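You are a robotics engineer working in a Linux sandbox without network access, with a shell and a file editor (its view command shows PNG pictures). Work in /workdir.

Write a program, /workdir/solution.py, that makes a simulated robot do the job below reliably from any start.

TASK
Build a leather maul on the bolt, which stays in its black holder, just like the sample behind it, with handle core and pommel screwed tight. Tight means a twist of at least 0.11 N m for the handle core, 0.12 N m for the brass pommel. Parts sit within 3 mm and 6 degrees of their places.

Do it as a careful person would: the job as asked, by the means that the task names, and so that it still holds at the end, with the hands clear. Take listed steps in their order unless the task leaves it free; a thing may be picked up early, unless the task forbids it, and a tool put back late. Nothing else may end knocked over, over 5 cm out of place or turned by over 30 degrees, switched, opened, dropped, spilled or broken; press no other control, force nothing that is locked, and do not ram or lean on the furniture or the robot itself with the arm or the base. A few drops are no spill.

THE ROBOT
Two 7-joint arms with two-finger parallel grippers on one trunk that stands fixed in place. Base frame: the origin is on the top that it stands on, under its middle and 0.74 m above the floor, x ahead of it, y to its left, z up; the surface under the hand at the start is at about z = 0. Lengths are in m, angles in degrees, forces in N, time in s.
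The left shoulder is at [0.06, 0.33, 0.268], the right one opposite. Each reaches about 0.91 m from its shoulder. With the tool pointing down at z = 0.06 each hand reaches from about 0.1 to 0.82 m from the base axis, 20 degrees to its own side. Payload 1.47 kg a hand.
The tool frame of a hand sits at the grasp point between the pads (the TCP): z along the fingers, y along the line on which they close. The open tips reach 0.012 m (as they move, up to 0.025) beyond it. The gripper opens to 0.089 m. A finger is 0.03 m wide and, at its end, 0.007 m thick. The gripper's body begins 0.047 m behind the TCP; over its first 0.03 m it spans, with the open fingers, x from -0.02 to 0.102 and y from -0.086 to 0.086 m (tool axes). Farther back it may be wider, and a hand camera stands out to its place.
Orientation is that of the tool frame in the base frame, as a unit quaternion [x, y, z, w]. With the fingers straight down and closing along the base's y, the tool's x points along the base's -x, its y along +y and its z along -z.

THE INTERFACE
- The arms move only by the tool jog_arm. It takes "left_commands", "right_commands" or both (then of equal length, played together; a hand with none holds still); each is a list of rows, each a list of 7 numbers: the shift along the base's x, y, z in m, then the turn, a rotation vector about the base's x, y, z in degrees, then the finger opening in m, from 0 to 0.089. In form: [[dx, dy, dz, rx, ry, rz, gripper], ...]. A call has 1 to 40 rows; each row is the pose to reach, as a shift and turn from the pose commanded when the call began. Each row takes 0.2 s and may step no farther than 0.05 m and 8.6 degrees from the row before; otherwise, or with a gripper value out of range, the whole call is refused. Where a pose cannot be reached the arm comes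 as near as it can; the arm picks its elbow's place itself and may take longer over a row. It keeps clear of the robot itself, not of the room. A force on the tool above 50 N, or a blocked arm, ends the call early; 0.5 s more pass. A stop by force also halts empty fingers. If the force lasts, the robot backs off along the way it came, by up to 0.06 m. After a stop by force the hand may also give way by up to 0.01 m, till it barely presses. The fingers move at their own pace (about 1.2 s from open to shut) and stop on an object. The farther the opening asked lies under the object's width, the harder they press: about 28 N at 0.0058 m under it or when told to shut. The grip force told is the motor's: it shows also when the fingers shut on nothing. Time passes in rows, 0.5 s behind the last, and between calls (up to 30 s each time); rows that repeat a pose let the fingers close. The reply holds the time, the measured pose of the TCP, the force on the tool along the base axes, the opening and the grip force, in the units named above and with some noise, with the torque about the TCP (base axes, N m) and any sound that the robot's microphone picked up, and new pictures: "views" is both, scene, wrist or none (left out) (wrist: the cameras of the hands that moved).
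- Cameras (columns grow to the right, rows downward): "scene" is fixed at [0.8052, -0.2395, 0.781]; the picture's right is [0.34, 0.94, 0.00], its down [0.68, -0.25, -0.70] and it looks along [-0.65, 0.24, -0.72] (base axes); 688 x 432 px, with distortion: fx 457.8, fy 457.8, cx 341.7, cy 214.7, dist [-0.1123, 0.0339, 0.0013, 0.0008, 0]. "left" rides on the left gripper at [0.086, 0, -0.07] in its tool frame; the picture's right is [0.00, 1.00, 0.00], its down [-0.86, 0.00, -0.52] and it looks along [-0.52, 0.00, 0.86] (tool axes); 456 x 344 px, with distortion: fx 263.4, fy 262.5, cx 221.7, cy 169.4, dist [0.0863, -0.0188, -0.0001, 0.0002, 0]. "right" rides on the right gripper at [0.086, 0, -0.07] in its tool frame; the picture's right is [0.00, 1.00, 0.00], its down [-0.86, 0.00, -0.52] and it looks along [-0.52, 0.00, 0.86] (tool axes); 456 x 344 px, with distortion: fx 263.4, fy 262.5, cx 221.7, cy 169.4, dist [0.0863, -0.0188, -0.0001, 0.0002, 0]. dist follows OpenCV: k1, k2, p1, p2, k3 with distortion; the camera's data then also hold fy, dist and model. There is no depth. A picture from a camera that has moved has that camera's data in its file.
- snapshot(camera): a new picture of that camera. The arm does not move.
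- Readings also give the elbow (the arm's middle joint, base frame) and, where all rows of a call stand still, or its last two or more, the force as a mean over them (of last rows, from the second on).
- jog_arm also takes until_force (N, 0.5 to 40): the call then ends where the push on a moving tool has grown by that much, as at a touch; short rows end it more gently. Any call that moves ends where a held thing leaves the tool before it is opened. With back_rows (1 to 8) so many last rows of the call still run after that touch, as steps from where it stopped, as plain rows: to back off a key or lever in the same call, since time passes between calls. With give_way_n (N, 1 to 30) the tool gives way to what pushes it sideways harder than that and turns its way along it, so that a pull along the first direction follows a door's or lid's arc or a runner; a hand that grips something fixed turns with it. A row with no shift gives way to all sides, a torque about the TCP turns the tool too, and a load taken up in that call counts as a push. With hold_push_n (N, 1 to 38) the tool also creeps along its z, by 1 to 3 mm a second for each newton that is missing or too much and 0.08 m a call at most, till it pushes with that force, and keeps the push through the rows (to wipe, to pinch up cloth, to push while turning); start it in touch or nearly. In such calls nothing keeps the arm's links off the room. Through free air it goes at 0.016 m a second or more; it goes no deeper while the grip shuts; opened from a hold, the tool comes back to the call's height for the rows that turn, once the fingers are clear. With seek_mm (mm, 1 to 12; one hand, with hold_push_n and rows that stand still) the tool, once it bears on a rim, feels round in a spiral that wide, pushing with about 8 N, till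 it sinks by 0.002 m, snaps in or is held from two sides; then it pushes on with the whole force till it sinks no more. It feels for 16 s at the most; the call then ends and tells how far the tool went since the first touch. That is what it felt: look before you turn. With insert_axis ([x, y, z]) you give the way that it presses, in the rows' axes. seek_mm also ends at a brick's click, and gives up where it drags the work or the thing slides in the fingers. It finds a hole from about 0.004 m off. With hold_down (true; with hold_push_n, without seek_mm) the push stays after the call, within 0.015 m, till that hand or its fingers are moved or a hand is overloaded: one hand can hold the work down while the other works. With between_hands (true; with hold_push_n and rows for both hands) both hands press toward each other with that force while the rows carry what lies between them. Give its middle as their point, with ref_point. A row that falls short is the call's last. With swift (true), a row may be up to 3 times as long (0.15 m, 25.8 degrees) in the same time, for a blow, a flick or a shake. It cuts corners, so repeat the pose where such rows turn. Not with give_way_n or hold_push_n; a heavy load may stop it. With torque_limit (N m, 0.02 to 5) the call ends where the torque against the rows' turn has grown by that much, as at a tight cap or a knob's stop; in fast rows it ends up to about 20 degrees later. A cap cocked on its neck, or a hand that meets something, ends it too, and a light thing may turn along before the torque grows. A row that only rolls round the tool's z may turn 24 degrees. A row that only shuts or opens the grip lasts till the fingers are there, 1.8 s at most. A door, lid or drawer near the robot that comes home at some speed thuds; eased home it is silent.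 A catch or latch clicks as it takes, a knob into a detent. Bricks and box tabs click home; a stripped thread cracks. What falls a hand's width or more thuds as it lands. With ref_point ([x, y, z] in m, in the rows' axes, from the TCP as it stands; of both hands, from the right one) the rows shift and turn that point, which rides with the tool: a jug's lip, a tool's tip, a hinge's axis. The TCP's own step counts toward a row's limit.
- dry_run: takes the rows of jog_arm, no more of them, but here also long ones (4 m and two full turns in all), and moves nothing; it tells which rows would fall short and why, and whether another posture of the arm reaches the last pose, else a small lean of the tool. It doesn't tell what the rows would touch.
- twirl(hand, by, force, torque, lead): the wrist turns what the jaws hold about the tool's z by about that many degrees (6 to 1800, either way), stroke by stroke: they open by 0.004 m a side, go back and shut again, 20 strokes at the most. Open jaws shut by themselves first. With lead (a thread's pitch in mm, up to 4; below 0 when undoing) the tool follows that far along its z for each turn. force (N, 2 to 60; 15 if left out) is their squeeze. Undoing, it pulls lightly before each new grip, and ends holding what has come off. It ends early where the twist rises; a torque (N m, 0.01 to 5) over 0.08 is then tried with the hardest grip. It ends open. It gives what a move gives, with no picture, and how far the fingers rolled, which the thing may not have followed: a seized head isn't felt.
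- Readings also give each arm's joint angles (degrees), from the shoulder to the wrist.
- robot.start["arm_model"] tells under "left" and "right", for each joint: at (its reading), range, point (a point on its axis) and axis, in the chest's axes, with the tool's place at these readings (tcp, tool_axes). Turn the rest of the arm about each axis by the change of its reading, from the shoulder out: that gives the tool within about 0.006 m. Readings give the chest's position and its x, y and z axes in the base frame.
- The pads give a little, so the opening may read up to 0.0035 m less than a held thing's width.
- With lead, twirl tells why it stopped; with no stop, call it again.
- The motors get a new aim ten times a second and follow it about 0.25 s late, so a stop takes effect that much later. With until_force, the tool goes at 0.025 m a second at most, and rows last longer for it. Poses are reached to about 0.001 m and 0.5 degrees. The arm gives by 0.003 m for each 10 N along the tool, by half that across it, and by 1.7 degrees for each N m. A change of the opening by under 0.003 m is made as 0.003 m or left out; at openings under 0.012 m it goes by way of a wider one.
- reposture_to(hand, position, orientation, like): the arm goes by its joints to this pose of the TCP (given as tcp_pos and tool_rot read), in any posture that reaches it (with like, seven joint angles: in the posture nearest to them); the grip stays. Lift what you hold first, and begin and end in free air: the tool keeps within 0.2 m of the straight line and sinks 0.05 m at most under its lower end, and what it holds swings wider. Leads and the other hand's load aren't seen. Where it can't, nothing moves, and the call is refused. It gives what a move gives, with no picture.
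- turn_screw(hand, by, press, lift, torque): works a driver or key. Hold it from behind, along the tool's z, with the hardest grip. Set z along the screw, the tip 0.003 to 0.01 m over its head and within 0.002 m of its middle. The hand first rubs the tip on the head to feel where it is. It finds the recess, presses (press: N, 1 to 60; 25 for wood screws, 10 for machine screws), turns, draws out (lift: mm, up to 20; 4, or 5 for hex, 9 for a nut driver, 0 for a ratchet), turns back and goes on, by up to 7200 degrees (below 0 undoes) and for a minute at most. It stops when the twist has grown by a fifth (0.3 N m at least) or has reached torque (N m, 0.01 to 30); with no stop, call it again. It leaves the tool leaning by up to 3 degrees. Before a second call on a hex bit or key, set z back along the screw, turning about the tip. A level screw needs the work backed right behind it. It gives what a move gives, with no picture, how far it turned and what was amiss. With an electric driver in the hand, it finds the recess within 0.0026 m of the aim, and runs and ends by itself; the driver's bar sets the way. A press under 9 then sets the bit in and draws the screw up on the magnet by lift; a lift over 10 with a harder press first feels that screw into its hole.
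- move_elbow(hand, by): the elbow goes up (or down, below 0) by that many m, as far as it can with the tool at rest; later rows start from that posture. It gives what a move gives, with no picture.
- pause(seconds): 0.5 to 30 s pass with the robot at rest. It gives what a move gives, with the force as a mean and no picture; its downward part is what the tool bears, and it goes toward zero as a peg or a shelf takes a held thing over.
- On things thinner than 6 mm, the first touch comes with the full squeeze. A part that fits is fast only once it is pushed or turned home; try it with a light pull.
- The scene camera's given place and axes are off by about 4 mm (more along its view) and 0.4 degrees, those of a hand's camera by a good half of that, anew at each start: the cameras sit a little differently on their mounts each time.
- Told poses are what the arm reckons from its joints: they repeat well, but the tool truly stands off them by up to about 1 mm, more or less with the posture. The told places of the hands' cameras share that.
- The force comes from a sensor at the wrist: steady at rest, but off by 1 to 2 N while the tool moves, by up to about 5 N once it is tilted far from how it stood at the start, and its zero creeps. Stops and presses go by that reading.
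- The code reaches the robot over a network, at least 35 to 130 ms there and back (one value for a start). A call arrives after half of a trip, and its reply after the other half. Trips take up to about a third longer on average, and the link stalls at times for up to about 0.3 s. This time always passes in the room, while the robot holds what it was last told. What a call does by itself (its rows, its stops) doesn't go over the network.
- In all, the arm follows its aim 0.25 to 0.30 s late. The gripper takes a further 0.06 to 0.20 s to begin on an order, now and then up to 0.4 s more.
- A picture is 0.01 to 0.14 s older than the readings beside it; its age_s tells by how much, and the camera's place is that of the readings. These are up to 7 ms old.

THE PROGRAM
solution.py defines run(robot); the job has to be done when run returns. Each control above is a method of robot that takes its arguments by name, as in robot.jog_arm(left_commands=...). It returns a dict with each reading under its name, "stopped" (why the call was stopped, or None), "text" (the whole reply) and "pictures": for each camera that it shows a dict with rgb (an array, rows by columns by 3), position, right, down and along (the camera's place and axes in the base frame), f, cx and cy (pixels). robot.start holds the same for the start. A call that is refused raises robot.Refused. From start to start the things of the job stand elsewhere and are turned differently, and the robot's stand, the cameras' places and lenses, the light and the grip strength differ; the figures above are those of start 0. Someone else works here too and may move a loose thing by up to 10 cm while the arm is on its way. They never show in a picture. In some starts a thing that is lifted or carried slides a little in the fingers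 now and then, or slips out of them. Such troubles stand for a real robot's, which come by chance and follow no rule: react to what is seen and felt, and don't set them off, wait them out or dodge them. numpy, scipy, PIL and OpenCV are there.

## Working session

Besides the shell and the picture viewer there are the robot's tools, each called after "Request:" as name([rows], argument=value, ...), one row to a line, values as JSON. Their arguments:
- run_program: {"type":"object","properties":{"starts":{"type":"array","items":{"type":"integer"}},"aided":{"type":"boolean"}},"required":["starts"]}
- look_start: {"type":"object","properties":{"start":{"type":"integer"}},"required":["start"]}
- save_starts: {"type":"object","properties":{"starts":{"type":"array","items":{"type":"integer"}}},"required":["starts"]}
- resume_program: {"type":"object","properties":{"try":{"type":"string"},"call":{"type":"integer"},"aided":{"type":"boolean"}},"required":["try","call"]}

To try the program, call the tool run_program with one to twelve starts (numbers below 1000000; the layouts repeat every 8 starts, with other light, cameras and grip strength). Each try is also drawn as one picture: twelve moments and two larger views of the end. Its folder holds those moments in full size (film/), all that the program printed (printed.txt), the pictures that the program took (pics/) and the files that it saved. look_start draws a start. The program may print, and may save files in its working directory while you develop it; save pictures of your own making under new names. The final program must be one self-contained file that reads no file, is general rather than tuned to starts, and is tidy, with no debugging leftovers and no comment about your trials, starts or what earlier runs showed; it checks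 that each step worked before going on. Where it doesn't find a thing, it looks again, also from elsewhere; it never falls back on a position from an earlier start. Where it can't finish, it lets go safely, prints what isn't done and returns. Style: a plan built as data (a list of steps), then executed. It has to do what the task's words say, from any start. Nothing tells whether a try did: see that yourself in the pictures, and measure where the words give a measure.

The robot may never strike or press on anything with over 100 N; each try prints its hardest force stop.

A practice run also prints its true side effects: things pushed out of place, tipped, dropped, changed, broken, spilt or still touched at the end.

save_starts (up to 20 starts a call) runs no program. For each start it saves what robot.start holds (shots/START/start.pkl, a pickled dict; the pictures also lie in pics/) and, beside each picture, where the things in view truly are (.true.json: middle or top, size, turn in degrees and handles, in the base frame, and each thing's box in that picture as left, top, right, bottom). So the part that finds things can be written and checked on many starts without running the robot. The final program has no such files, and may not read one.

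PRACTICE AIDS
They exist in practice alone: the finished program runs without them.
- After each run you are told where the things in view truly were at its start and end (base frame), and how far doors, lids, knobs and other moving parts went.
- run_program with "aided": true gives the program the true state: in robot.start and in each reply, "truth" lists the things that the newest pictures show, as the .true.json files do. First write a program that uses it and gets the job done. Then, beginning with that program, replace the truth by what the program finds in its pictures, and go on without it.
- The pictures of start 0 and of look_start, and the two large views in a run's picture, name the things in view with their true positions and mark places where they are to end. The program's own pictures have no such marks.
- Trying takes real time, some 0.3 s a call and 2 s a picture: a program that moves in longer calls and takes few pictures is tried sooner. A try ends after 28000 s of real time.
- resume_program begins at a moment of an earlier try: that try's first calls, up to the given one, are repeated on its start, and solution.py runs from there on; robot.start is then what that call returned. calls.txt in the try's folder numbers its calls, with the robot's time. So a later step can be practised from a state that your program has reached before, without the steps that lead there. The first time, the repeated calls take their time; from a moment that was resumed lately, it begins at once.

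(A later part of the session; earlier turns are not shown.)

Request:
run_program(starts=[2,3,5,6,7,8], aided=true)

```text
start 2: the program ran to its end; ended at 974 s after 487 calls; force stops 0; side effects: none; picture: runs/042_start2/film.png
truly, at the start (base frame, m): wide brass plate middle [0.261, -0.299, 0.004], turned 87.0 degrees; largest rawhide disc middle [0.412, -0.109, 0.007], turned 92.0 degrees; large rawhide disc middle [0.1, -0.007, 0.007], turned 101.0 degrees; middling rawhide disc middle [0.138, -0.213, 0.007], turned 75.0 degrees; small rawhide disc middle [0.29, -0.117, 0.007], turned 81.0 degrees; smallest rawhide disc middle [0.275, -0.188, 0.007], turned 89.0 degrees; steel spacer middle [0.33, -0.299, 0.004], turned 121.0 degrees; leather washer middle [0.241, 0.242, 0.005], turned 90.0 degrees; leather washer middle [0.361, 0.069, 0.005], turned 64.0 degrees; leather washer middle [0.107, 0.083, 0.005], turned 63.0 degrees; leather washer middle [0.26, 0.373, 0.005], turned 59.0 degrees; leather washer middle [0.223, 0.095, 0.005], turned 100.0 degrees; leather washer middle [0.183, 0.304, 0.005], turned 100.0 degrees; leather washer middle [0.419, 0.175, 0.005], turned 89.0 degrees; leather washer middle [0.326, 0.315, 0.005], turned 98.0 degrees; leather washer middle [0.299, 0.101, 0.005], turned 88.0 degrees
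truly, at the end (base frame, m): wide brass plate middle [0.225, 0.001, 0.026], turned 94.0 degrees; largest rawhide disc middle [0.225, 0.001, 0.037], turned 90.0 degrees; large rawhide disc middle [0.097, -0.01, 0.007], turned 100.0 degrees; middling rawhide disc middle [0.138, -0.213, 0.007], turned 75.0 degrees; small rawhide disc middle [0.304, -0.132, 0.007], turned 78.0 degrees; smallest rawhide disc middle [0.251, -0.22, 0.007], turned -112.0 degrees; steel spacer middle [0.33, -0.299, 0.004], turned 121.0 degrees; leather washer middle [0.241, 0.242, 0.005], turned 90.0 degrees; leather washer middle [0.361, 0.069, 0.005], turned 64.0 degrees; leather washer middle [0.23, 0.151, 0.005], turned 100.0 degrees; leather washer middle [0.26, 0.373, 0.005], turned 59.0 degrees; leather washer middle [0.36, -0.03, 0.005], turned 66.0 degrees; leather washer middle [0.183, 0.304, 0.005], turned 100.0 degrees; leather washer middle [0.419, 0.175, 0.005], turned 89.0 degrees; leather washer middle [0.326, 0.315, 0.005], turned 98.0 degrees; leather washer middle [0.299, 0.101, 0.005], turned 88.0 degrees
DROP 42 mm rawhide disc on 54 mm rawhide disc (part) at [126. -35.] from 49 call 104
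the 42 mm rawhide disc is no longer where it was; trying again
  OK in 42 calls; surplus {}
DROP 42 mm rawhide disc on 50 mm rawhide disc (top) at [ 129. -220.] from 97 call 153
the place for the 42 mm rawhide disc is not free; trying again
  OK in 36 calls; surplus {}
DROP red washer on 54 mm rawhide disc (part) at [120.  14.] from 4 call 215
the fingers did not close on the red washer; trying again
the red washer does not lie as was thought; trying again
  OK in 49 calls; surplus {}
DROP handle core on 46 mm rawhide disc (topple) at [250. -31.] from 20 call 298
the handle core is no longer where it was; trying again
the handle core, or something near it, is not where it was; trying again
  OK in 60 calls; surplus {}
DROP brown washer on brown washer (part) at [274. 108.] from 4 call 384
the brown washer does not lie as was thought; trying again
  OK in 38 calls; surplus {}
DROP black washer on holder (holder) at [219.  60.] from 4 call 447
  OK in 32 calls; surplus {}

start 3: the program ran to its end; ended at 1060 s after 387 calls; force stops 0; side effects: none; picture: runs/042_start3/film.png
truly, at the start (base frame, m): wide brass plate middle [0.215, -0.314, 0.004], turned 96.0 degrees; largest rawhide disc middle [0.32, -0.258, 0.007], turned 118.0 degrees; middling rawhide disc middle [0.125, -0.232, 0.007], turned 115.0 degrees; small rawhide disc middle [0.353, -0.141, 0.007], turned 96.0 degrees; smallest rawhide disc middle [0.216, -0.129, 0.007], turned 116.0 degrees; steel spacer middle [0.417, -0.186, 0.004], turned 92.0 degrees; leather washer middle [0.37, 0.166, 0.005], turned 51.0 degrees; leather washer middle [0.372, 0.016, 0.005], turned 105.0 degrees; leather washer middle [0.162, 0.202, 0.005], turned 102.0 degrees; leather washer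 middle [0.179, 0.307, 0.005], turned 61.0 degrees; leather washer middle [0.221, 0.095, 0.005], turned 127.0 degrees; leather washer middle [0.077, 0.192, 0.005], turned 106.0 degrees; leather washer middle [0.294, 0.285, 0.005], turned 126.0 degrees; leather washer middle [0.362, 0.3, 0.005], turned 125.0 degrees; leather washer middle [0.417, 0.075, 0.005], turned 59.0 degrees; leather washer middle [0.109, 0.131, 0.005], turned 80.0 degrees
truly, at the end (base frame, m): wide brass plate middle [0.215, -0.314, 0.004], turned 96.0 degrees; largest rawhide disc middle [0.32, -0.258, 0.007], turned 118.0 degrees; large rawhide disc middle [0.097, -0.007, 0.007], turned 90.0 degrees; middling rawhide disc middle [0.338, 0.098, 0.017], turned -171.0 degrees; small rawhide disc middle [0.353, -0.141, 0.007], turned 96.0 degrees; smallest rawhide disc middle [0.216, -0.129, 0.007], turned 116.0 degrees; steel spacer middle [0.417, -0.186, 0.004], turned 92.0 degrees; leather washer middle [0.284, 0.181, 0.005], turned 23.0 degrees; leather washer middle [0.378, -0.011, 0.005], turned 92.0 degrees; leather washer middle [0.189, -0.221, 0.005], turned 8.0 degrees; leather washer middle [0.179, 0.307, 0.005], turned 61.0 degrees; leather washer middle [0.221, 0.095, 0.005], turned 127.0 degrees; leather washer middle [0.077, 0.192, 0.005], turned 106.0 degrees; leather washer middle [0.294, 0.285, 0.005], turned 126.0 degrees; leather washer middle [0.362, 0.3, 0.005], turned 125.0 degrees; leather washer middle [0.417, 0.076, 0.005], turned 59.0 degrees
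reposture_to was refused: it found no way there; nothing moved; trying again
reposture_to was refused: it found no way there; nothing moved; trying again
reposture_to was refused: it found no way there; nothing moved; trying again
reposture_to was refused: it found no way there; nothing moved; trying again
reposture_to was refused: it found no way there; nothing moved; trying again
reposture_to was refused: it found no way there; nothing moved; trying again
reposture_to was refused: it found no way there; nothing moved; trying again
reposture_to was refused: it found no way there; nothing moved; trying again
reposture_to was refused: it found no way there; nothing moved; trying again
  FAILED reposture_to was refused: it found no way there; nothing moved
DROP 50 mm rawhide disc on black washer (top) at [340.  98.] from 4 call 149
the 50 mm rawhide disc is no longer where it was; trying again
  FAILED the 50 mm rawhide disc is out of reach
DROP black washer on black washer (part) at [326. 117.] from 34 call 193
  OK in 14 calls; surplus {'brass plate': 1, '50 mm rawhide disc': -1, 'black washer': -1}
DROP handle core on brown washer (topple) at [133. 265.] from 20 call 241
  FAILED the handle core is out of reach
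DROP tan washer on brown washer (part) at [402.  55.] from 46 call 270
  OK in 38 calls; surplus {'brass plate': 1, '50 mm rawhide disc': -1, 'black washer': -1}
DROP brown washer on holder (holder) at [269. -61.] from 4 call 338
  OK in 39 calls; surplus {'46 mm rawhide disc': -1, 'black washer': -1}
the place for the brown washer is not free; trying again

start 5: the program ran to its end; ended at 1224 s after 552 calls; force stops 0; side effects: none; picture: runs/042_start5/film.png
truly, at the start (base frame, m): wide brass plate middle [0.309, -0.315, 0.004], turned 90.0 degrees; largest rawhide disc middle [0.285, -0.132, 0.007], turned 65.0 degrees; large rawhide disc middle [0.189, -0.068, 0.007], turned 110.0 degrees; middling rawhide disc middle [0.136, -0.176, 0.007], turned 86.0 degrees; small rawhide disc middle [0.463, -0.036, 0.007], turned 113.0 degrees; smallest rawhide disc middle [0.397, -0.201, 0.007], turned 55.0 degrees; steel spacer middle [0.402, -0.333, 0.004], turned 99.0 degrees; leather washer middle [0.154, 0.248, 0.005], turned 99.0 degrees; leather washer middle [0.372, 0.094, 0.005], turned 119.0 degrees; leather washer middle [0.153, 0.117, 0.005], turned 103.0 degrees; leather washer middle [0.422, 0.264, 0.005], turned 77.0 degrees; leather washer middle [0.276, 0.109, 0.005], turned 99.0 degrees; leather washer middle [0.26, 0.246, 0.005], turned 75.0 degrees; leather washer middle [0.324, 0.243, 0.005], turned 84.0 degrees; leather washer middle [0.264, 0.33, 0.005], turned 104.0 degrees; leather washer middle [0.409, 0.172, 0.005], turned 90.0 degrees
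truly, at the end (base frame, m): wide brass plate middle [0.275, 0.0, 0.026], turned 103.0 degrees; largest rawhide disc middle [0.275, -0.001, 0.037], turned 77.0 degrees; large rawhide disc middle [0.189, -0.068, 0.007], turned 110.0 degrees; middling rawhide disc middle [0.136, -0.176, 0.007], turned 86.0 degrees; small rawhide disc middle [0.219, -0.221, 0.007], turned 19.0 degrees; smallest rawhide disc middle [0.397, -0.202, 0.007], turned 55.0 degrees; steel spacer middle [0.4, 0.18, 0.004], turned -159.0 degrees; leather washer middle [0.154, 0.248, 0.005], turned 99.0 degrees; leather washer middle [0.372, 0.094, 0.005], turned 119.0 degrees; leather washer middle [0.151, 0.117, 0.005], turned 105.0 degrees; leather washer middle [0.422, 0.264, 0.005], turned 77.0 degrees; leather washer middle [0.276, 0.109, 0.005], turned 99.0 degrees; leather washer middle [0.26, 0.246, 0.005], turned 75.0 degrees; leather washer middle [0.324, 0.243, 0.005], turned 84.0 degrees; leather washer middle [0.264, 0.33, 0.005], turned 104.0 degrees; leather washer middle [0.401, -0.04, 0.005], turned -54.0 degrees
DROP brown washer on red washer (part) at [330. 219.] from 4 call 106
  OK in 41 calls; surplus {}
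DROP brown washer on tan washer (top) at [119.  46.] from 4 call 155
  OK in 36 calls; surplus {'tan washer': -1}
DROP brown washer on handle core (core) at [106. -58.] from 81 call 198
the brown washer is no longer where it was; trying again
the brown washer is no longer where it was; trying again
the brown washer is no longer where it was; trying again
the brown washer is no longer where it was; trying again
  FAILED the brown washer is out of reach
DROP handle core on 42 mm rawhide disc (topple) at [ 473. -166.] from 20 call 309
  OK in 50 calls; surplus {}
DROP steel spacer on brown washer (part) at [172. 113.] from 119 call 386
  OK in 32 calls; surplus {}
DROP 46 mm rawhide disc on holder (holder) at [229. -12.] from 106 call 443
  OK in 100 calls; surplus {}

start 6: the program ran to its end; ended at 834 s after 432 calls; force stops 0; side effects: none; picture: runs/042_start6/film.png
truly, at the start (base frame, m): wide brass plate middle [0.152, -0.214, 0.004], turned 87.0 degrees; largest rawhide disc middle [0.236, -0.132, 0.007], turned 85.0 degrees; large rawhide disc middle [0.073, -0.113, 0.007], turned 77.0 degrees; middling rawhide disc middle [0.224, -0.278, 0.007], turned 89.0 degrees; small rawhide disc middle [0.335, -0.149, 0.007], turned 68.0 degrees; smallest rawhide disc middle [0.262, -0.211, 0.007], turned 86.0 degrees; steel spacer middle [0.324, -0.283, 0.004], turned 86.0 degrees; leather washer middle [0.216, 0.238, 0.005], turned 89.0 degrees; leather washer middle [0.346, 0.127, 0.005], turned 114.0 degrees; leather washer middle [0.146, 0.182, 0.005], turned 91.0 degrees; leather washer middle [0.357, 0.327, 0.005], turned 126.0 degrees; leather washer middle [0.255, 0.114, 0.005], turned 87.0 degrees; leather washer middle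 [0.077, 0.228, 0.005], turned 78.0 degrees; leather washer middle [0.325, 0.266, 0.005], turned 96.0 degrees; leather washer middle [0.193, 0.31, 0.005], turned 78.0 degrees; leather washer middle [0.345, 0.208, 0.005], turned 68.0 degrees
truly, at the end (base frame, m): wide brass plate middle [0.225, 0.0, 0.026], turned 112.0 degrees; largest rawhide disc middle [0.392, 0.028, 0.007], turned 132.0 degrees; large rawhide disc middle [0.073, -0.113, 0.007], turned 77.0 degrees; middling rawhide disc middle [0.224, -0.278, 0.007], turned 89.0 degrees; small rawhide disc middle [0.336, -0.149, 0.007], turned 68.0 degrees; smallest rawhide disc middle [0.262, -0.211, 0.007], turned 86.0 degrees; steel spacer middle [0.324, -0.283, 0.004], turned 86.0 degrees; leather washer middle [0.216, 0.238, 0.005], turned 89.0 degrees; leather washer middle [0.401, -0.22, 0.005], turned -35.0 degrees; leather washer middle [0.357, 0.327, 0.005], turned 126.0 degrees; leather washer middle [0.255, 0.114, 0.005], turned 87.0 degrees; leather washer middle [0.325, 0.266, 0.005], turned 96.0 degrees; leather washer middle [0.193, 0.31, 0.005], turned 78.0 degrees; leather washer middle [0.191, -0.141, 0.005], turned 103.0 degrees; leather washer middle [0.118, 0.118, 0.005], turned 124.0 degrees; leather washer middle [0.401, -0.08, 0.005], turned 23.0 degrees
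DROP 58 mm rawhide disc on brown washer (part) at [316. 200.] from 4 call 81
  OK in 33 calls; surplus {}
DROP black washer on 58 mm rawhide disc (top) at [367.  41.] from 4 call 141
  OK in 45 calls; surplus {}
DROP brown washer on 46 mm rawhide disc (part) at [ 302. -153.] from 4 call 212
  OK in 16 calls; surplus {}
DROP handle core on tan washer (topple) at [292.  88.] from 20 call 264
  OK in 38 calls; surplus {}
DROP tan washer on brown washer (part) at [ 209. -151.] from 4 call 328
  OK in 39 calls; surplus {}
DROP tan washer on holder (holder) at [180. -22.] from 4 call 375
  OK in 49 calls; surplus {}

start 7: the program ran to its end; ended at 816 s after 380 calls; force stops 0; side effects: none; picture: runs/042_start7/film.png
truly, at the start (base frame, m): wide brass plate middle [0.198, -0.22, 0.004], turned 88.0 degrees; largest rawhide disc middle [0.4, -0.22, 0.007], turned 98.0 degrees; large rawhide disc middle [0.128, 0.004, 0.007], turned 93.0 degrees; middling rawhide disc middle [0.12, -0.253, 0.007], turned 95.0 degrees; small rawhide disc middle [0.43, -0.009, 0.007], turned 54.0 degrees; smallest rawhide disc middle [0.26, -0.128, 0.007], turned 63.0 degrees; steel spacer middle [0.298, -0.283, 0.004], turned 103.0 degrees; leather washer middle [0.162, 0.207, 0.005], turned 67.0 degrees; leather washer middle [0.379, 0.113, 0.005], turned 124.0 degrees; leather washer middle [0.27, 0.243, 0.005], turned 64.0 degrees; leather washer middle [0.383, 0.317, 0.005], turned 107.0 degrees; leather washer middle [0.199, 0.071, 0.005], turned 65.0 degrees; leather washer middle [0.206, 0.272, 0.005], turned 63.0 degrees; leather washer middle [0.415, 0.256, 0.005], turned 70.0 degrees; leather washer middle [0.302, 0.356, 0.005], turned 95.0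 degrees; leather washer middle [0.47, 0.137, 0.005], turned 59.0 degrees
truly, at the end (base frame, m): wide brass plate middle [0.275, 0.0, 0.026], turned 110.0 degrees; largest rawhide disc middle [0.4, -0.22, 0.007], turned 98.0 degrees; large rawhide disc middle [0.128, 0.004, 0.007], turned 93.0 degrees; middling rawhide disc middle [0.12, -0.253, 0.007], turned 95.0 degrees; small rawhide disc middle [0.43, -0.009, 0.007], turned 54.0 degrees; smallest rawhide disc middle [0.26, -0.128, 0.007], turned 63.0 degrees; steel spacer middle [0.29, -0.22, 0.004], turned 148.0 degrees; leather washer middle [0.162, 0.207, 0.005], turned 67.0 degrees; leather washer middle [0.379, 0.113, 0.005], turned 124.0 degrees; leather washer middle [0.27, 0.243, 0.005], turned 64.0 degrees; leather washer middle [0.383, 0.317, 0.005], turned 107.0 degrees; leather washer middle [0.381, -0.111, 0.005], turned 83.0 degrees; leather washer middle [0.206, 0.272, 0.005], turned 63.0 degrees; leather washer middle [0.415, 0.256, 0.005], turned 70.0 degrees; leather washer middle [0.302, 0.356, 0.005], turned 95.0 degrees; leather washer middle [0.171, -0.091, 0.005], turned 3.0 degrees
the brown washer, or something near it, is not where it was; trying again
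DROP brown washer on 42 mm rawhide disc (part) at [ 252. -157.] from 4 call 81
  OK in 40 calls; surplus {}
DROP steel spacer on 42 mm rawhide disc (top) at [ 247. -139.] from 4 call 148
  OK in 45 calls; surplus {}
  FAILED no drop place
DROP handle core on brown washer (topple) at [ 327. -166.] from 20 call 246
  FAILED the handle core is out of reach
DROP red washer on brown washer (part) at [ 332. -116.] from 4 call 275
the red washer, or something near it, is not where it was; trying again
  OK in 34 calls; surplus {}
the black washer, or something near it, is not where it was; trying again
DROP black washer on holder (holder) at [304.  63.] from 4 call 337
  OK in 35 calls; surplus {}

start 8: the program ran to its end; ended at 1012 s after 472 calls; force stops 0; side effects: none; picture: runs/042_start8/film.png
truly, at the start (base frame, m): wide brass plate middle [0.24, -0.314, 0.004], turned 92.0 degrees; largest rawhide disc middle [0.234, -0.114, 0.007], turned 112.0 degrees; large rawhide disc middle [0.138, -0.096, 0.007], turned 60.0 degrees; middling rawhide disc middle [0.106, -0.215, 0.007], turned 57.0 degrees; small rawhide disc middle [0.336, -0.086, 0.007], turned 126.0 degrees; smallest rawhide disc middle [0.208, -0.199, 0.007], turned 72.0 degrees; steel spacer middle [0.351, -0.321, 0.004], turned 129.0 degrees; leather washer middle [0.101, 0.114, 0.005], turned 100.0 degrees; leather washer middle [0.356, 0.021, 0.005], turned 120.0 degrees; leather washer middle [0.119, 0.179, 0.005], turned 95.0 degrees; leather washer middle [0.333, 0.329, 0.005], turned 92.0 degrees; leather washer middle [0.242, 0.103, 0.005], turned 126.0 degrees; leather washer middle [0.15, 0.245, 0.005], turned 68.0 degrees; leather washer middle [0.373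, 0.211, 0.005], turned 88.0 degrees; leather washer middle [0.33, 0.275, 0.005], turned 105.0 degrees; leather washer middle [0.253, 0.242, 0.005], turned 110.0 degrees
truly, at the end (base frame, m): wide brass plate middle [0.225, 0.001, 0.026], turned 100.0 degrees; largest rawhide disc middle [0.225, 0.0, 0.037], turned 117.0 degrees; large rawhide disc middle [0.139, -0.097, 0.007], turned 60.0 degrees; middling rawhide disc middle [0.106, -0.215, 0.007], turned 57.0 degrees; small rawhide disc middle [0.336, -0.086, 0.007], turned 126.0 degrees; smallest rawhide disc middle [0.208, -0.199, 0.007], turned 72.0 degrees; steel spacer middle [0.31, -0.19, 0.004], turned 47.0 degrees; leather washer middle [0.101, 0.114, 0.005], turned 100.0 degrees; leather washer middle [0.401, 0.05, 0.005], turned 19.0 degrees; leather washer middle [0.119, 0.179, 0.005], turned 95.0 degrees; leather washer middle [0.333, 0.329, 0.005], turned 92.0 degrees; leather washer middle [0.242, 0.103, 0.005], turned 126.0 degrees; leather washer middle [0.15, 0.245, 0.005], turned 68.0 degrees; leather washer middle [0.373, 0.211, 0.005], turned 88.0 degrees; leather washer middle [0.33, 0.275, 0.005], turned 105.0 degrees; leather washer middle [0.253, 0.242, 0.005], turned 110.0 degrees
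DROP steel spacer on tan washer (part) at [375.  40.] from 100 call 103
the steel spacer does not lie as was thought; trying again
  OK in 40 calls; surplus {}
DROP steel spacer on 54 mm rawhide disc (top) at [124. -77.] from 36 call 151
the steel spacer has slipped out of the fingers; trying again
  OK in 56 calls; surplus {}
DROP tan washer on black washer (part) at [343. 106.] from 4 call 233
the left arm was stopped (left hand): the held thing left the tool; the commanded pose is now the measured one; trying again
the tan washer has slipped out of the fingers; trying again
  OK in 39 calls; surplus {}
DROP handle core on tan washer (topple) at [145.  90.] from 20 call 300
  FAILED the handle core is out of reach
reposture_to was refused: it found no way there; nothing moved; trying again
DROP tan washer on black washer (part) at [330. 142.] from 4 call 368
  OK in 41 calls; surplus {}
DROP tan washer on holder (holder) at [272.  48.] from 4 call 416
reposture_to was refused: it found no way there; nothing moved; trying again
  OK in 48 calls; surplus {}
```

```bash
cd /workdir && ls && ls src && wc -l src/*.py && cat build.sh && grep -n -E "note|odd|##|found|grasp|EXC|refus" runs/042_start3/dbg.txt | head -80
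```

```text
__pycache__
arm.py
base.py
build.sh
dev.py
edit.py
exp.sh
fake.py
geo.py
kin.py
mont.py
ov.py
pics
runs
shots
solution.py
src
start0
sumry.py
t_ba.py
t_c.py
t_cf.py
t_cl.py
t_co.py
t_co2.py
t_col.py
t_col2.py
t_det.py
t_e.py
t_f.py
t_g.py
t_h.py
t_k.py
t_kin.py
t_meas.py
t_p.py
t_r.py
t_r2.py
t_s.py
t_s2.py
t_s3.py
t_s4.py
t_sh.py
t_sh2.py
t_sh3.py
t_st.py
t_st2.py
t_st3.py
t_st4.py
t_st5.py
t_t.py
t_v.py
t_w.py
tmp
tp.sh
a_kin.py
b_vis.py
c_find.py
d_rig.py
e_job.py
x_drop.py
x_ref.py
x_survey.py
z_dev.py
   314 src/a_kin.py
   322 src/b_vis.py
   286 src/c_find.py
   291 src/d_rig.py
   624 src/e_job.py
    72 src/x_drop.py
    17 src/x_ref.py
    45 src/x_survey.py
    97 src/z_dev.py
  2068 total
#!/bin/bash
# build.sh final | dev [extra files]
cd /workdir
if [ "$1" = final ]; then cat src/[a-e]_*.py > solution.py; else shift; cat src/[a-e]_*.py src/z_dev.py "$@" > solution.py; fi
python3 -m py_compile solution.py && wc -l solution.py
48:  grasp brass pommel [ 76.7 251.4] right tilt -20 clear 2 [ 73  30  14 122   0  11 159]
58:55 reposture_to EXC reposture_to was refused: it found no way there; nothing moved [ 98.5 240.9 165.1] [ 55.  14.  31. 119.   0.  30. 159.]
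64:## reposture_to was refused: it found no way there; nothing moved; trying again
65:  grasp brass pommel [ 76.7 251.4] right tilt -20 clear 2 [ 73  30  14 122   0  11 159]
66:60 reposture_to EXC reposture_to was refused: it found no way there; nothing moved [ 98.5 240.9 165.1] [ 55.  14.  31. 119.   0.  30. 159.]
72:## reposture_to was refused: it found no way there; nothing moved; trying again
73:  grasp brass pommel [ 76.7 251.4] right tilt -20 clear 2 [ 73  30  14 122   0  11 159]
74:65 reposture_to EXC reposture_to was refused: it found no way there; nothing moved [ 98.5 240.9 165.1] [ 55.  14.  31. 119.   0.  30. 159.]
81:## reposture_to was refused: it found no way there; nothing moved; trying again
82:  grasp brass pommel [ 76.7 251.4] right tilt -20 clear 2 [ 73  30  14 122   0  11 159]
83:70 reposture_to EXC reposture_to was refused: it found no way there; nothing moved [ 98.5 240.9 165.1] [ 55.  14.  31. 119.   0.  30. 159.]
90:## reposture_to was refused: it found no way there; nothing moved; trying again
91:  grasp brass pommel [ 76.7 251.4] right tilt -20 clear 2 [ 73  30  14 122   0  11 159]
92:75 reposture_to EXC reposture_to was refused: it found no way there; nothing moved [ 98.5 240.9 165.1] [ 55.  14.  31. 119.   0.  30. 159.]
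99:## reposture_to was refused: it found no way there; nothing moved; trying again
100:  grasp brass pommel [ 76.7 251.4] right tilt -20 clear 2 [ 73  30  14 122   0  11 159]
101:80 reposture_to EXC reposture_to was refused: it found no way there; nothing moved [ 98.5 240.9 165.1] [ 55.  14.  31. 119.   0.  30. 159.]
108:## reposture_to was refused: it found no way there; nothing moved; trying again
109:  grasp brass pommel [ 76.7 251.4] right tilt -20 clear 2 [ 73  30  14 122   0  11 159]
110:85 reposture_to EXC reposture_to was refused: it found no way there; nothing moved [ 98.5 240.9 165.1] [ 55.  14.  31. 119.   0.  30. 159.]
117:## reposture_to was refused: it found no way there; nothing moved; trying again
118:  grasp brass pommel [ 76.7 251.4] right tilt -20 clear 2 [ 73  30  14 122   0  11 159]
119:90 reposture_to EXC reposture_to was refused: it found no way there; nothing moved [ 98.5 240.9 165.1] [ 55.  14.  31. 119.   0.  30. 159.]
126:## reposture_to was refused: it found no way there; nothing moved; trying again
127:  grasp brass pommel [ 76.7 251.4] right tilt -20 clear 2 [ 73  30  14 122   0  11 159]
128:95 reposture_to EXC reposture_to was refused: it found no way there; nothing moved [ 98.5 240.9 165.1] [ 55.  14.  31. 119.   0.  30. 159.]
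135:## reposture_to was refused: it found no way there; nothing moved; trying again
136:  grasp brass pommel [ 76.7 251.4] right tilt -20 clear 2 [ 73  30  14 122   0  11 159]
137:100 reposture_to EXC reposture_to was refused: it found no way there; nothing moved [ 98.5 240.9 165.1] [ 55.  14.  31. 119.   0.  30. 159.]
144:##   FAILED reposture_to was refused: it found no way there; nothing moved
145:  grasp 50 mm rawhide disc [ 125.9 -231.8] left tilt -10 clear 18 [ 65  33  17 111   0  33 114]
172:  note 50 mm rawhide disc [ 190. -220.    0.] [  0.   0. 100.] replacing []
175:  grasp 50 mm rawhide disc [ 190. -220.] left tilt 0 clear 20 [ 77  34   0 105   0  41 117]
195:## DROP 50 mm rawhide disc on black washer (top) at [340.  98.] from 4 call 149
200:  odd [('middling rawhide disc', 338.0, 98.0, 17.0, 'tilt', 0)]
201:  note black washer [369.9 166.5   0. ] [  0.   0. 100.] replacing []
205:  note 50 mm rawhide disc [239.   38.   24.7] [ -2.  99. -14.] replacing []
206:  found [('50 mm rawhide disc', [239.0, 38.0, 25.0], [-0.02, 0.99, -0.14])]
207:  grasp 50 mm rawhide disc [239.  38.] right tilt -40 clear 4 [ 92  39 -24 101   0  80 -23]
218:## the 50 mm rawhide disc is no longer where it was; trying again
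230:  note 50 mm rawhide disc [ 40.6 110.1  23.6] [ 79.   2. -61.] replacing []
231:  found [('50 mm rawhide disc', [41.0, 110.0, 24.0], [0.79, 0.02, -0.61])]
232:##   FAILED the 50 mm rawhide disc is out of reach
233:  grasp black washer [369.9 165.9] right tilt 0 clear 20 [ 58  37   0 100   0  43  58]
252:## DROP black washer on black washer (part) at [326. 117.] from 34 call 193
256:  odd [('leather washer', 303.0, 151.0, 5.0, 'tilt', 180)]
257:  note black washer [302.7 151.4   0. ] [  0.   0. 100.] replacing []
260:  found [('black washer', [303.0, 151.0, 0.0], [0.0, 0.0, 1.0]), ('black washer', [334.0, 98.0, 0.0], [0.0, 0.0, 1.0])]
261:  grasp black washer [302.7 151.4] right tilt 0 clear 20 [ 63  30   0 112   0  38  88]
272:##   OK in 14 calls; surplus {'brass plate': 1, '50 mm rawhide disc': -1, 'black washer': -1}
280:  note black washer [280. 180.   0.] [  0.   0. 100.] replacing []
283:  grasp handle core [  58.7 -139. ] left tilt 0 clear 20 [ 90  11   0 127   0  42   0]
294:  odd [('leather washer', 280.0, 181.0, 5.0, 'tilt', 180)]
311:## DROP handle core on brown washer (topple) at [133. 265.] from 20 call 241
316:  odd [('leather washer', 284.0, 181.0, 5.0, 'tilt', 180)]
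317:  note brown washer [171.2 187.4   0. ] [  0.   0. 100.] replacing ['brown washer']
321:  note handle core [260.  244.8  18.7] [  1. -99. -10.] replacing []
322:  found [('handle core', [260.0, 245.0, 19.0], [0.01, -0.99, -0.1])]
323:##   FAILED the handle core is out of reach
331:  note handle core [260.4 245.3  18.7] [  0. -99. -10.] replacing []
332:  found [('handle core', [260.0, 245.0, 19.0], [0.0, -0.99, -0.1])]
333:  grasp tan washer [372.2  16.9] left tilt 0 clear 20 [ 45  16   0 135   0  29  40]
351:## DROP tan washer on brown washer (part) at [402.  55.] from 46 call 270
355:  odd [('leather washer', 400.0, 52.0, 10.0, 'tilt', 20)]
358:  note tan washer [399.2  52.6   0. ] [  0.   0. 100.] replacing []
359:  note tan washer [401.   54.5   4.1] [-23. -23.  95.] replacing ['tan washer']
360:  found [('tan washer', [401.0, 55.0, 4.0], [-0.23, -0.23, 0.95]), ('tan washer', [75.0, 192.0, 0.0], [0.0, 0.0, 1.0]), ('tan washer', [108.0, 132.0, 0.0], [0.0, 0.0, 1.0])]
361:  grasp tan washer [401.   54.5] left tilt -20 clear 12 [ 11  19  22 131  21  38  59]
386:  note tan washer [378.6 -10.6   0. ] [  0.   0. 100.] replacing []
389:  found [('tan washer', [379.0, -11.0, 0.0], [0.0, 0.0, 1.0]), ('tan washer', [75.0, 194.0, 0.0], [0.0, 0.0, 1.0]), ('tan washer', [108.0, 133.0, 0.0], [0.0, 0.0, 1.0])]
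390:  grasp tan washer [378.9 -10.6] left tilt 0 clear 20 [ 47  19   0 129   0  31  57]
401:##   OK in 38 calls; surplus {'brass plate': 1, '50 mm rawhide disc': -1, 'black washer': -1}
409:  note tan washer [380. -10.   0.] [  0.   0. 100.] replacing []
412:  grasp brown washer [170.9 187.9] right tilt 0 clear 20 [ 78  28   0 115   0  37  -2]
435:## DROP brown washer on holder (holder) at [269. -61.] from 4 call 338
439:  odd [('leather washer', 271.0, -62.0, 9.0, 'tilt', 17)]
440:  note brown washer [268.8 -62.    0. ] [  0.   0. 100.] replacing []
443:  found [('brown washer', [269.0, -62.0, 0.0], [0.0, 0.0, 1.0]), ('brown washer', [177.0, 308.0, 0.0], [0.0, 0.0, 1.0]), ('brown washer', [361.0, 301.0, 0.0], [0.0, 0.0, 1.0]), ('brown washer', [417.0, 77.0, 0.0], [0.0, 0.0, 1.0])]
444:  grasp brown washer [268.8 -62. ] right tilt 40 clear 11 [ 126  -40 -105  157    0   22 -104]
464:  note brown washer [ 190. -220.    0.] [  0.   0. 100.] replacing []
```

```bash
cd /workdir && cat src/d_rig.py
```

```text
# --------------------------------------------------------------------------------------------
# Moving
# --------------------------------------------------------------------------------------------

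class Mishap(Failed):
    """Something went wrong that a fresh look and another try may mend."""


class Blocked(Mishap):
    """The way that the hand chose is barred, so another try has to take another one."""


def rolls(degrees, count):
    """Rows that turn a hand clockwise about the vertical."""
    return np.outer(np.linspace(0, degrees, count + 1)[1:], [0, 0, 0, 0, 0, -1])


class Rig:
    """The robot's readings and its basic moves."""

    def __init__(self, robot):
        self.robot = robot
        self.state = dict(robot.start)
        self.opening = dict.fromkeys(HANDS, FULL_OPENING)
        self.mount = {hand: np.zeros(6) for hand in HANDS}
        self.wood = dict.fromkeys(HANDS)
        self.strays = {hand: [] for hand in HANDS}
        self.aim = {hand: (self.pos(hand), self.axes(hand)) for hand in HANDS}

    def call(self, control, **arguments):
        try:
            reply = getattr(self.robot, control)(**arguments)
        except self.robot.Refused as refusal:
            raise Blocked(f"{control} was refused: {refusal}") from refusal
        self.state.update(reply)
        return reply["stopped"]

    def read(self, hand, name):
        return np.array(self.state[f"{hand}_{name}"], float)

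    def pos(self, hand):
        return self.read(hand, "tcp_pos")

    def axes(self, hand):
        return Rotation.from_quat(self.read(hand, "tool_rot")).as_matrix()

    def joints(self, hand):
        return self.read(hand, "joint angles")

    def gap(self, hand):
        return float(self.read(hand, "finger_gap"))

    def look(self, hand):
        """A picture, placed so that it agrees with the hand's own reckoning of where it is."""
        self.call("snapshot", camera=hand)
        picture = self.state["pictures"][hand]
        self.strays[hand].append(picture["position"] - self.pos(hand) - self.axes(hand) @ CAMERA_PLACE)
        view = View(picture, self.gap(hand), self.mount[hand], self.wood[hand], np.mean(self.strays[hand], axis=0))
        self.wood[hand] = view.wood
        return view

    def jog(self, hand, steps, **options):
        """Rows of a shift and a turn; tells why the call stopped early, or None."""
        rows = [[*map(float, step), float(self.opening[hand])] for step in steps]
        stopped = self.call("jog_arm", **{f"{hand}_commands": rows}, **options)
        (pos, axes), shift = self.aim[hand], np.array(rows[-1][:3])
        self.aim[hand] = (pos + shift, Rotation.from_rotvec(rows[-1][3:6], degrees=True).as_matrix() @ axes)
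        if stopped and "row's line" in stopped:
            self.aim[hand] = (pos + unit(shift) * (unit(shift) @ (self.pos(hand) - pos)), axes)
        elif stopped or "hold_push_n" in options or np.linalg.norm(pos + shift - self.pos(hand)) > 0.004:
            self.aim[hand] = (self.pos(hand), self.axes(hand))
        return stopped

    def move(self, hand, pos, axes=None, pace=0.02, **options):
        """Go straight to a pose, by `pace` metres a row at most."""
        turning = np.zeros(3)
        if axes is not None:
            turning = Rotation.from_matrix(axes @ self.aim[hand][1].T).as_rotvec(degrees=True)
        shift = pos - self.aim[hand][0]
        count = int(np.clip(np.ceil(max(np.linalg.norm(shift) / pace, np.linalg.norm(turning) / 5)), 1, 40))
        return self.jog(hand, np.linspace(0, np.append(shift, turning), count + 1)[1:], **options)

    def rise(self, hand, height):
        return self.move(hand, self.aim[hand][0] + height * UP)

    def set_fingers(self, hand, opening):
        if abs(opening - self.opening[hand]) > 1e-6:
            self.opening[hand] = opening
            self.jog(hand, np.zeros((2, 6)))

    def twirl(self, hand, degrees, torque):
        """Turn what the fingers hold clockwise along its thread, up to that twist; tells how far."""
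        self.call("twirl", hand=hand, by=degrees, torque=torque, force=40, lead=np.sign(degrees) * PITCH * 1000)
        self.opening[hand] = round(self.gap(hand), 4)
        self.aim[hand] = (self.pos(hand), self.axes(hand))
        return abs(float(self.state["fingers rolled"]))

    def twist(self, hand, middle, degrees=0.0):
        """Swing the hand clockwise round the vertical through `middle`; tells its twist on that when at rest."""
        arm = self.aim[hand][0] - middle
        self.jog(hand, [[*(turn("z", -angle) @ arm - arm), 0, 0, -angle] for angle in (degrees / 2, *[degrees] * 4)])
        lever = self.pos(hand) - middle
        return (self.read(hand, "ft_torque") + np.cross(lever, self.read(hand, "wrist_force")))[2]

    def follow(self, hand, path):
        """Go through the postures, in steps short enough to keep the arm on their line."""
        posture = self.joints(hand)
        for goal in path:
            count = int(np.ceil(np.max(np.abs(goal - posture) / [40, 40, 40, 40, 40, 40, 100])))
            for joints in np.linspace(posture, goal, count + 1)[1:]:
                self.reposture(hand, joints)
            posture = goal

    def reposture(self, hand, joints):
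        """Take up a posture close by. If the robot refuses, rows take the hand that way, to plan anew from there."""
        places, axes = forward(hand, np.linspace(self.joints(hand), joints, 5)[1:])
        try:
            stopped = self.call("reposture_to", hand=hand, position=places[-1].tolist(), like=joints.tolist(),
                                orientation=Rotation.from_matrix(axes[-1]).as_quat().tolist())
        except Blocked as refusal:
            if any(self.move(hand, *pose) for pose in zip(places, axes)):
                raise
            raise Mishap(str(refusal)) from refusal
        self.aim[hand] = (self.pos(hand), self.axes(hand)) if stopped else (places[-1], axes[-1])
        if stopped:
            raise Blocked(f"the {hand} arm was {stopped}")


# --------------------------------------------------------------------------------------------
# Choosing postures
# --------------------------------------------------------------------------------------------

YAWS = np.arange(-180.0, 180.0, 5.0)
SWINGS = np.array([0.0, -15.0, 15.0, -30.0, 30.0, -45.0, 45.0])
# The hand's tilt, and where across the pads the part is pinched, in the order of preference.
GRIPS = [(tilt, share) for share in (0.5, 0.75, 0.25) for tilt in (0, -10, 10, -20, 20, -30, 30, -40, 40, 50, 60)]
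RIGHTING_TILTS = (-30, -20, -40, -10, 0, 40, 50, 60)
SLANTS = np.vstack([0 * UP, 0.2 * round_about(6), 0.5 * round_about(8)])
LEAST_CLEARANCE, GOOD_CLEARANCE = 0.001, 0.010
TIP_HEIGHT = 0.002
CORE_HOLD = 0.085
PLAY, SQUEEZE = 0.012, 0.008


def stand_pillars(place):
    x, y = place[:2]
    return [(x + dx, y + dy, 0.030, 0.008) for dx in (-0.018, 0.018) for dy in (-0.028, 0.028)] + [
        (x, y, 0.031, SEAT)]


def part_pillars(shape, foot, up=UP):
    lean = np.hypot(*up[:2])
    pieces = [(shape.radius, shape.height)] + ([(shape.rod[0], CORE_TOP)] if shape.rod else [])
    return [(x, y, radius, max(z, foot[2]) + radius * lean) for radius, length in pieces
            for x, y, z in foot + np.outer(np.linspace(length, 0, 1 + int(length * lean / 0.008)), up)]


def width_of(shape):
    return 2 * (shape.rod[0] if shape.rod else shape.radius)


def hold_offset(shape, tilt, share):
    """Where the foot of an upright part lies in the tool frame, held with that grip."""
    tip, lean = tip_reach(width_of(shape)), np.radians(max(abs(tilt), 0.1))
    down, side = tool_axes(0.0, tilt).T @ -UP, np.copysign(1.0, tilt)
    if shape.rod:
        return np.array([0.03 * (share - 0.5), 0.0, tip - 0.014]) + CORE_HOLD * down
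    depth = min(0.65 * shape.height, 0.008) - TIP_HEIGHT
    inward = share * min(depth / np.tan(lean), 0.03 * np.cos(lean)) - (1 - share) * depth * np.tan(lean)
    return [-0.015 * side, 0.0, tip] + TIP_HEIGHT * down + inward * side * np.cross([0.0, 1.0, 0.0], down)


def fallen_offset(part, yaw, tilt):
    """Where the foot of a fallen part lies in the tool frame, pinched near the ends of the pads."""
    shape, axes = part.shape, tool_axes(yaw, float(tilt))
    pinch = part.foot + part.up * (0.045 if shape.rod else 0.002 if shape.slope > 0 else shape.height / 2)
    floor = max(part.foot[2] + shape.height * part.up[2], 0.0) if part.up[2] < -ASLANT else 0.0
    pinch[2] = max(pinch[2], floor + TIP_HEIGHT + np.abs(axes[2]) @ [0.015, 0.0, 0.008])
    return np.array([0.0, 0.0, tip_reach(width_of(shape)) - 0.008]) + (part.foot - pinch) @ axes


def standing_tilt(up):
    """The hand's tilt at which a part stands upright whose axis in the tool frame is `up`."""
    return round(np.degrees(np.arctan2(up[0], -up[2])))


def release_tilts(shape, standing):
    """Tilts of the hand at which a part may be let go: to stand, to tip onto its foot, or else to lie on its side."""
    leans = [0] if shape.rod else [0, 20, 40] + [90 + np.degrees(shape.slope)] * (abs(standing) > 115)
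    tilts = [standing - np.copysign(lean, standing) for lean in leans if lean <= abs(standing)]
    return [tilt for tilt in tilts if -42 <= tilt <= 70]


@dataclass
class Hold:
    """A part in a hand: its foot and its upward axis in the tool frame."""
    hand: str
    name: str
    foot: np.ndarray
    up: np.ndarray
    seen: View = None   # the hand's picture of it as the fingers closed, as long as it sits like that

    @property
    def shape(self):
        return SHAPES[self.name]

    @property
    def true(self):
        """Whether the part hangs upright and straight below the hand, where the fingers took it."""
        return abs(standing_tilt(self.up)) < 3 and abs(self.foot[0]) < 0.002 and self.seen is not None

    def foot_height(self, tilt):
        """How high its foot is when it, or else a finger, comes down on the bench with the hand at that tilt."""
        vertical = tool_axes(0.0, float(tilt))[2]
        corners = np.array([(x, 0.0, tip_reach(width_of(self.shape))) for x in (-0.015, 0.015)])
        return max(0.001 - np.min((corners - self.foot) @ vertical), self.shape.rest_height(vertical @ self.up))

    def mask(self, view):
        """The pixels that it covers in a picture of that hand."""
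        points = outline(view, self.shape, view.tcp + view.tool_axes @ self.foot, view.tool_axes @ self.up)[0]
        return view.covered_by(points, 3)

    def spheres(self):
        shape = self.shape
        radius = shape.height / 2
        aside = np.cross(self.up, [0.0, 1.0, 0.0])
        rim = round_about(10) @ np.array([aside, np.cross(self.up, aside), self.up]) * (shape.radius - 0.6 * radius)
        spheres = [np.column_stack([self.foot + self.up * radius + rim, np.full(10, radius)])]
        if shape.rod:
            spheres.append(beads(self.foot + self.up * 0.02, self.foot + self.up * 0.12, 0.008, 0.012))
        return np.vstack(spheres)


@dataclass
class Reach:
    """A hand's way to a place: its pose there, and its postures there, just above and high up."""
    hand: str
    tilt: float
    yaw: float
    offset: np.ndarray
    pos: np.ndarray
    postures: np.ndarray
    clearance: float
    cost: float

    @property
    def axes(self):
        return tool_axes(self.yaw, float(self.tilt))

    def back(self, height):
        """The step back along the fingers that rises by that much."""
        return self.axes[:, 2] * height / self.axes[2, 2]


def best_reach(space, now, shunned, place, offset, tilt, lifts, tool_spheres, yaws=YAWS, enough=0.02):
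    """The best way, unlike the shunned ones, to bring the tool's point `offset` down to `place`; or None."""
    yaw, swing, flipped = (a.ravel() for a in np.meshgrid(yaws, SWINGS, [False, True]))
    axes = tool_axes(yaw, np.full(len(yaw), float(tilt)))
    pos = place - axes @ offset
    low = axes[:, None, :, 2] * lifts[0] / axes[:, None, 2:, 2]
    rise = (UP + SLANTS) * (lifts[1] - lifts[0])
    shifts = np.hstack([0 * low, low / 2, low, low + rise / 2, low + rise])
    postures = inverse(space.hand, pos[:, None] + shifts, axes[:, None], swing[:, None], flipped[:, None])
    usable = in_range(postures) & (np.abs(postures - postures[:, 2:3]).max(axis=2) < 35)
    for other in shunned:
        if other.hand == space.hand and np.linalg.norm(pos - other.pos, axis=1).min() < 0.015:
            usable[(other.tilt == tilt) & (np.abs(wrap(yaw - other.yaw)) < 15)] = False
            usable[np.abs(postures[:, 0] - other.postures[0])[:, :6].max(axis=1) < 8] = False
    effort = np.abs(postures[:, 2] - now) @ [0.2, 0.3, 0.2, 0.1, 0.1, 0.1, 0.08] + np.abs(swing)

    def cost_of(i, clearance):
        return effort[i] + 300 * np.maximum(0.0, 1 - clearance / enough) ** 2

    choices = np.flatnonzero(usable[:, :3].all(axis=1))
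    lowest = space.clearance(postures[choices, 0], tool_spheres, bench=False)
    hopes = np.where(lowest < LEAST_CLEARANCE, np.inf, cost_of(choices, lowest))
    best, limit = None, np.inf
    for hope, i in sorted(zip(hopes, choices)):
        if hope >= limit:
            break
        gaps = np.zeros(shifts.shape[1])
        gaps[usable[i]] = space.clearance(postures[i, usable[i]], tool_spheres, bench=False)
        ways = np.minimum(gaps[3:].reshape(2, -1).min(axis=0), min(*gaps[:3], enough))
        way = np.argmax(ways > ways.max() - 0.0005)
        if ways[way] >= LEAST_CLEARANCE and cost_of(i, ways[way]) < limit:
            limit = cost_of(i, ways[way])
            best = Reach(space.hand, tilt, yaw[i], offset, pos[i], postures[i, [0, 2, 3 + len(SLANTS) + way]],
                         ways[way], limit)
    return best
```

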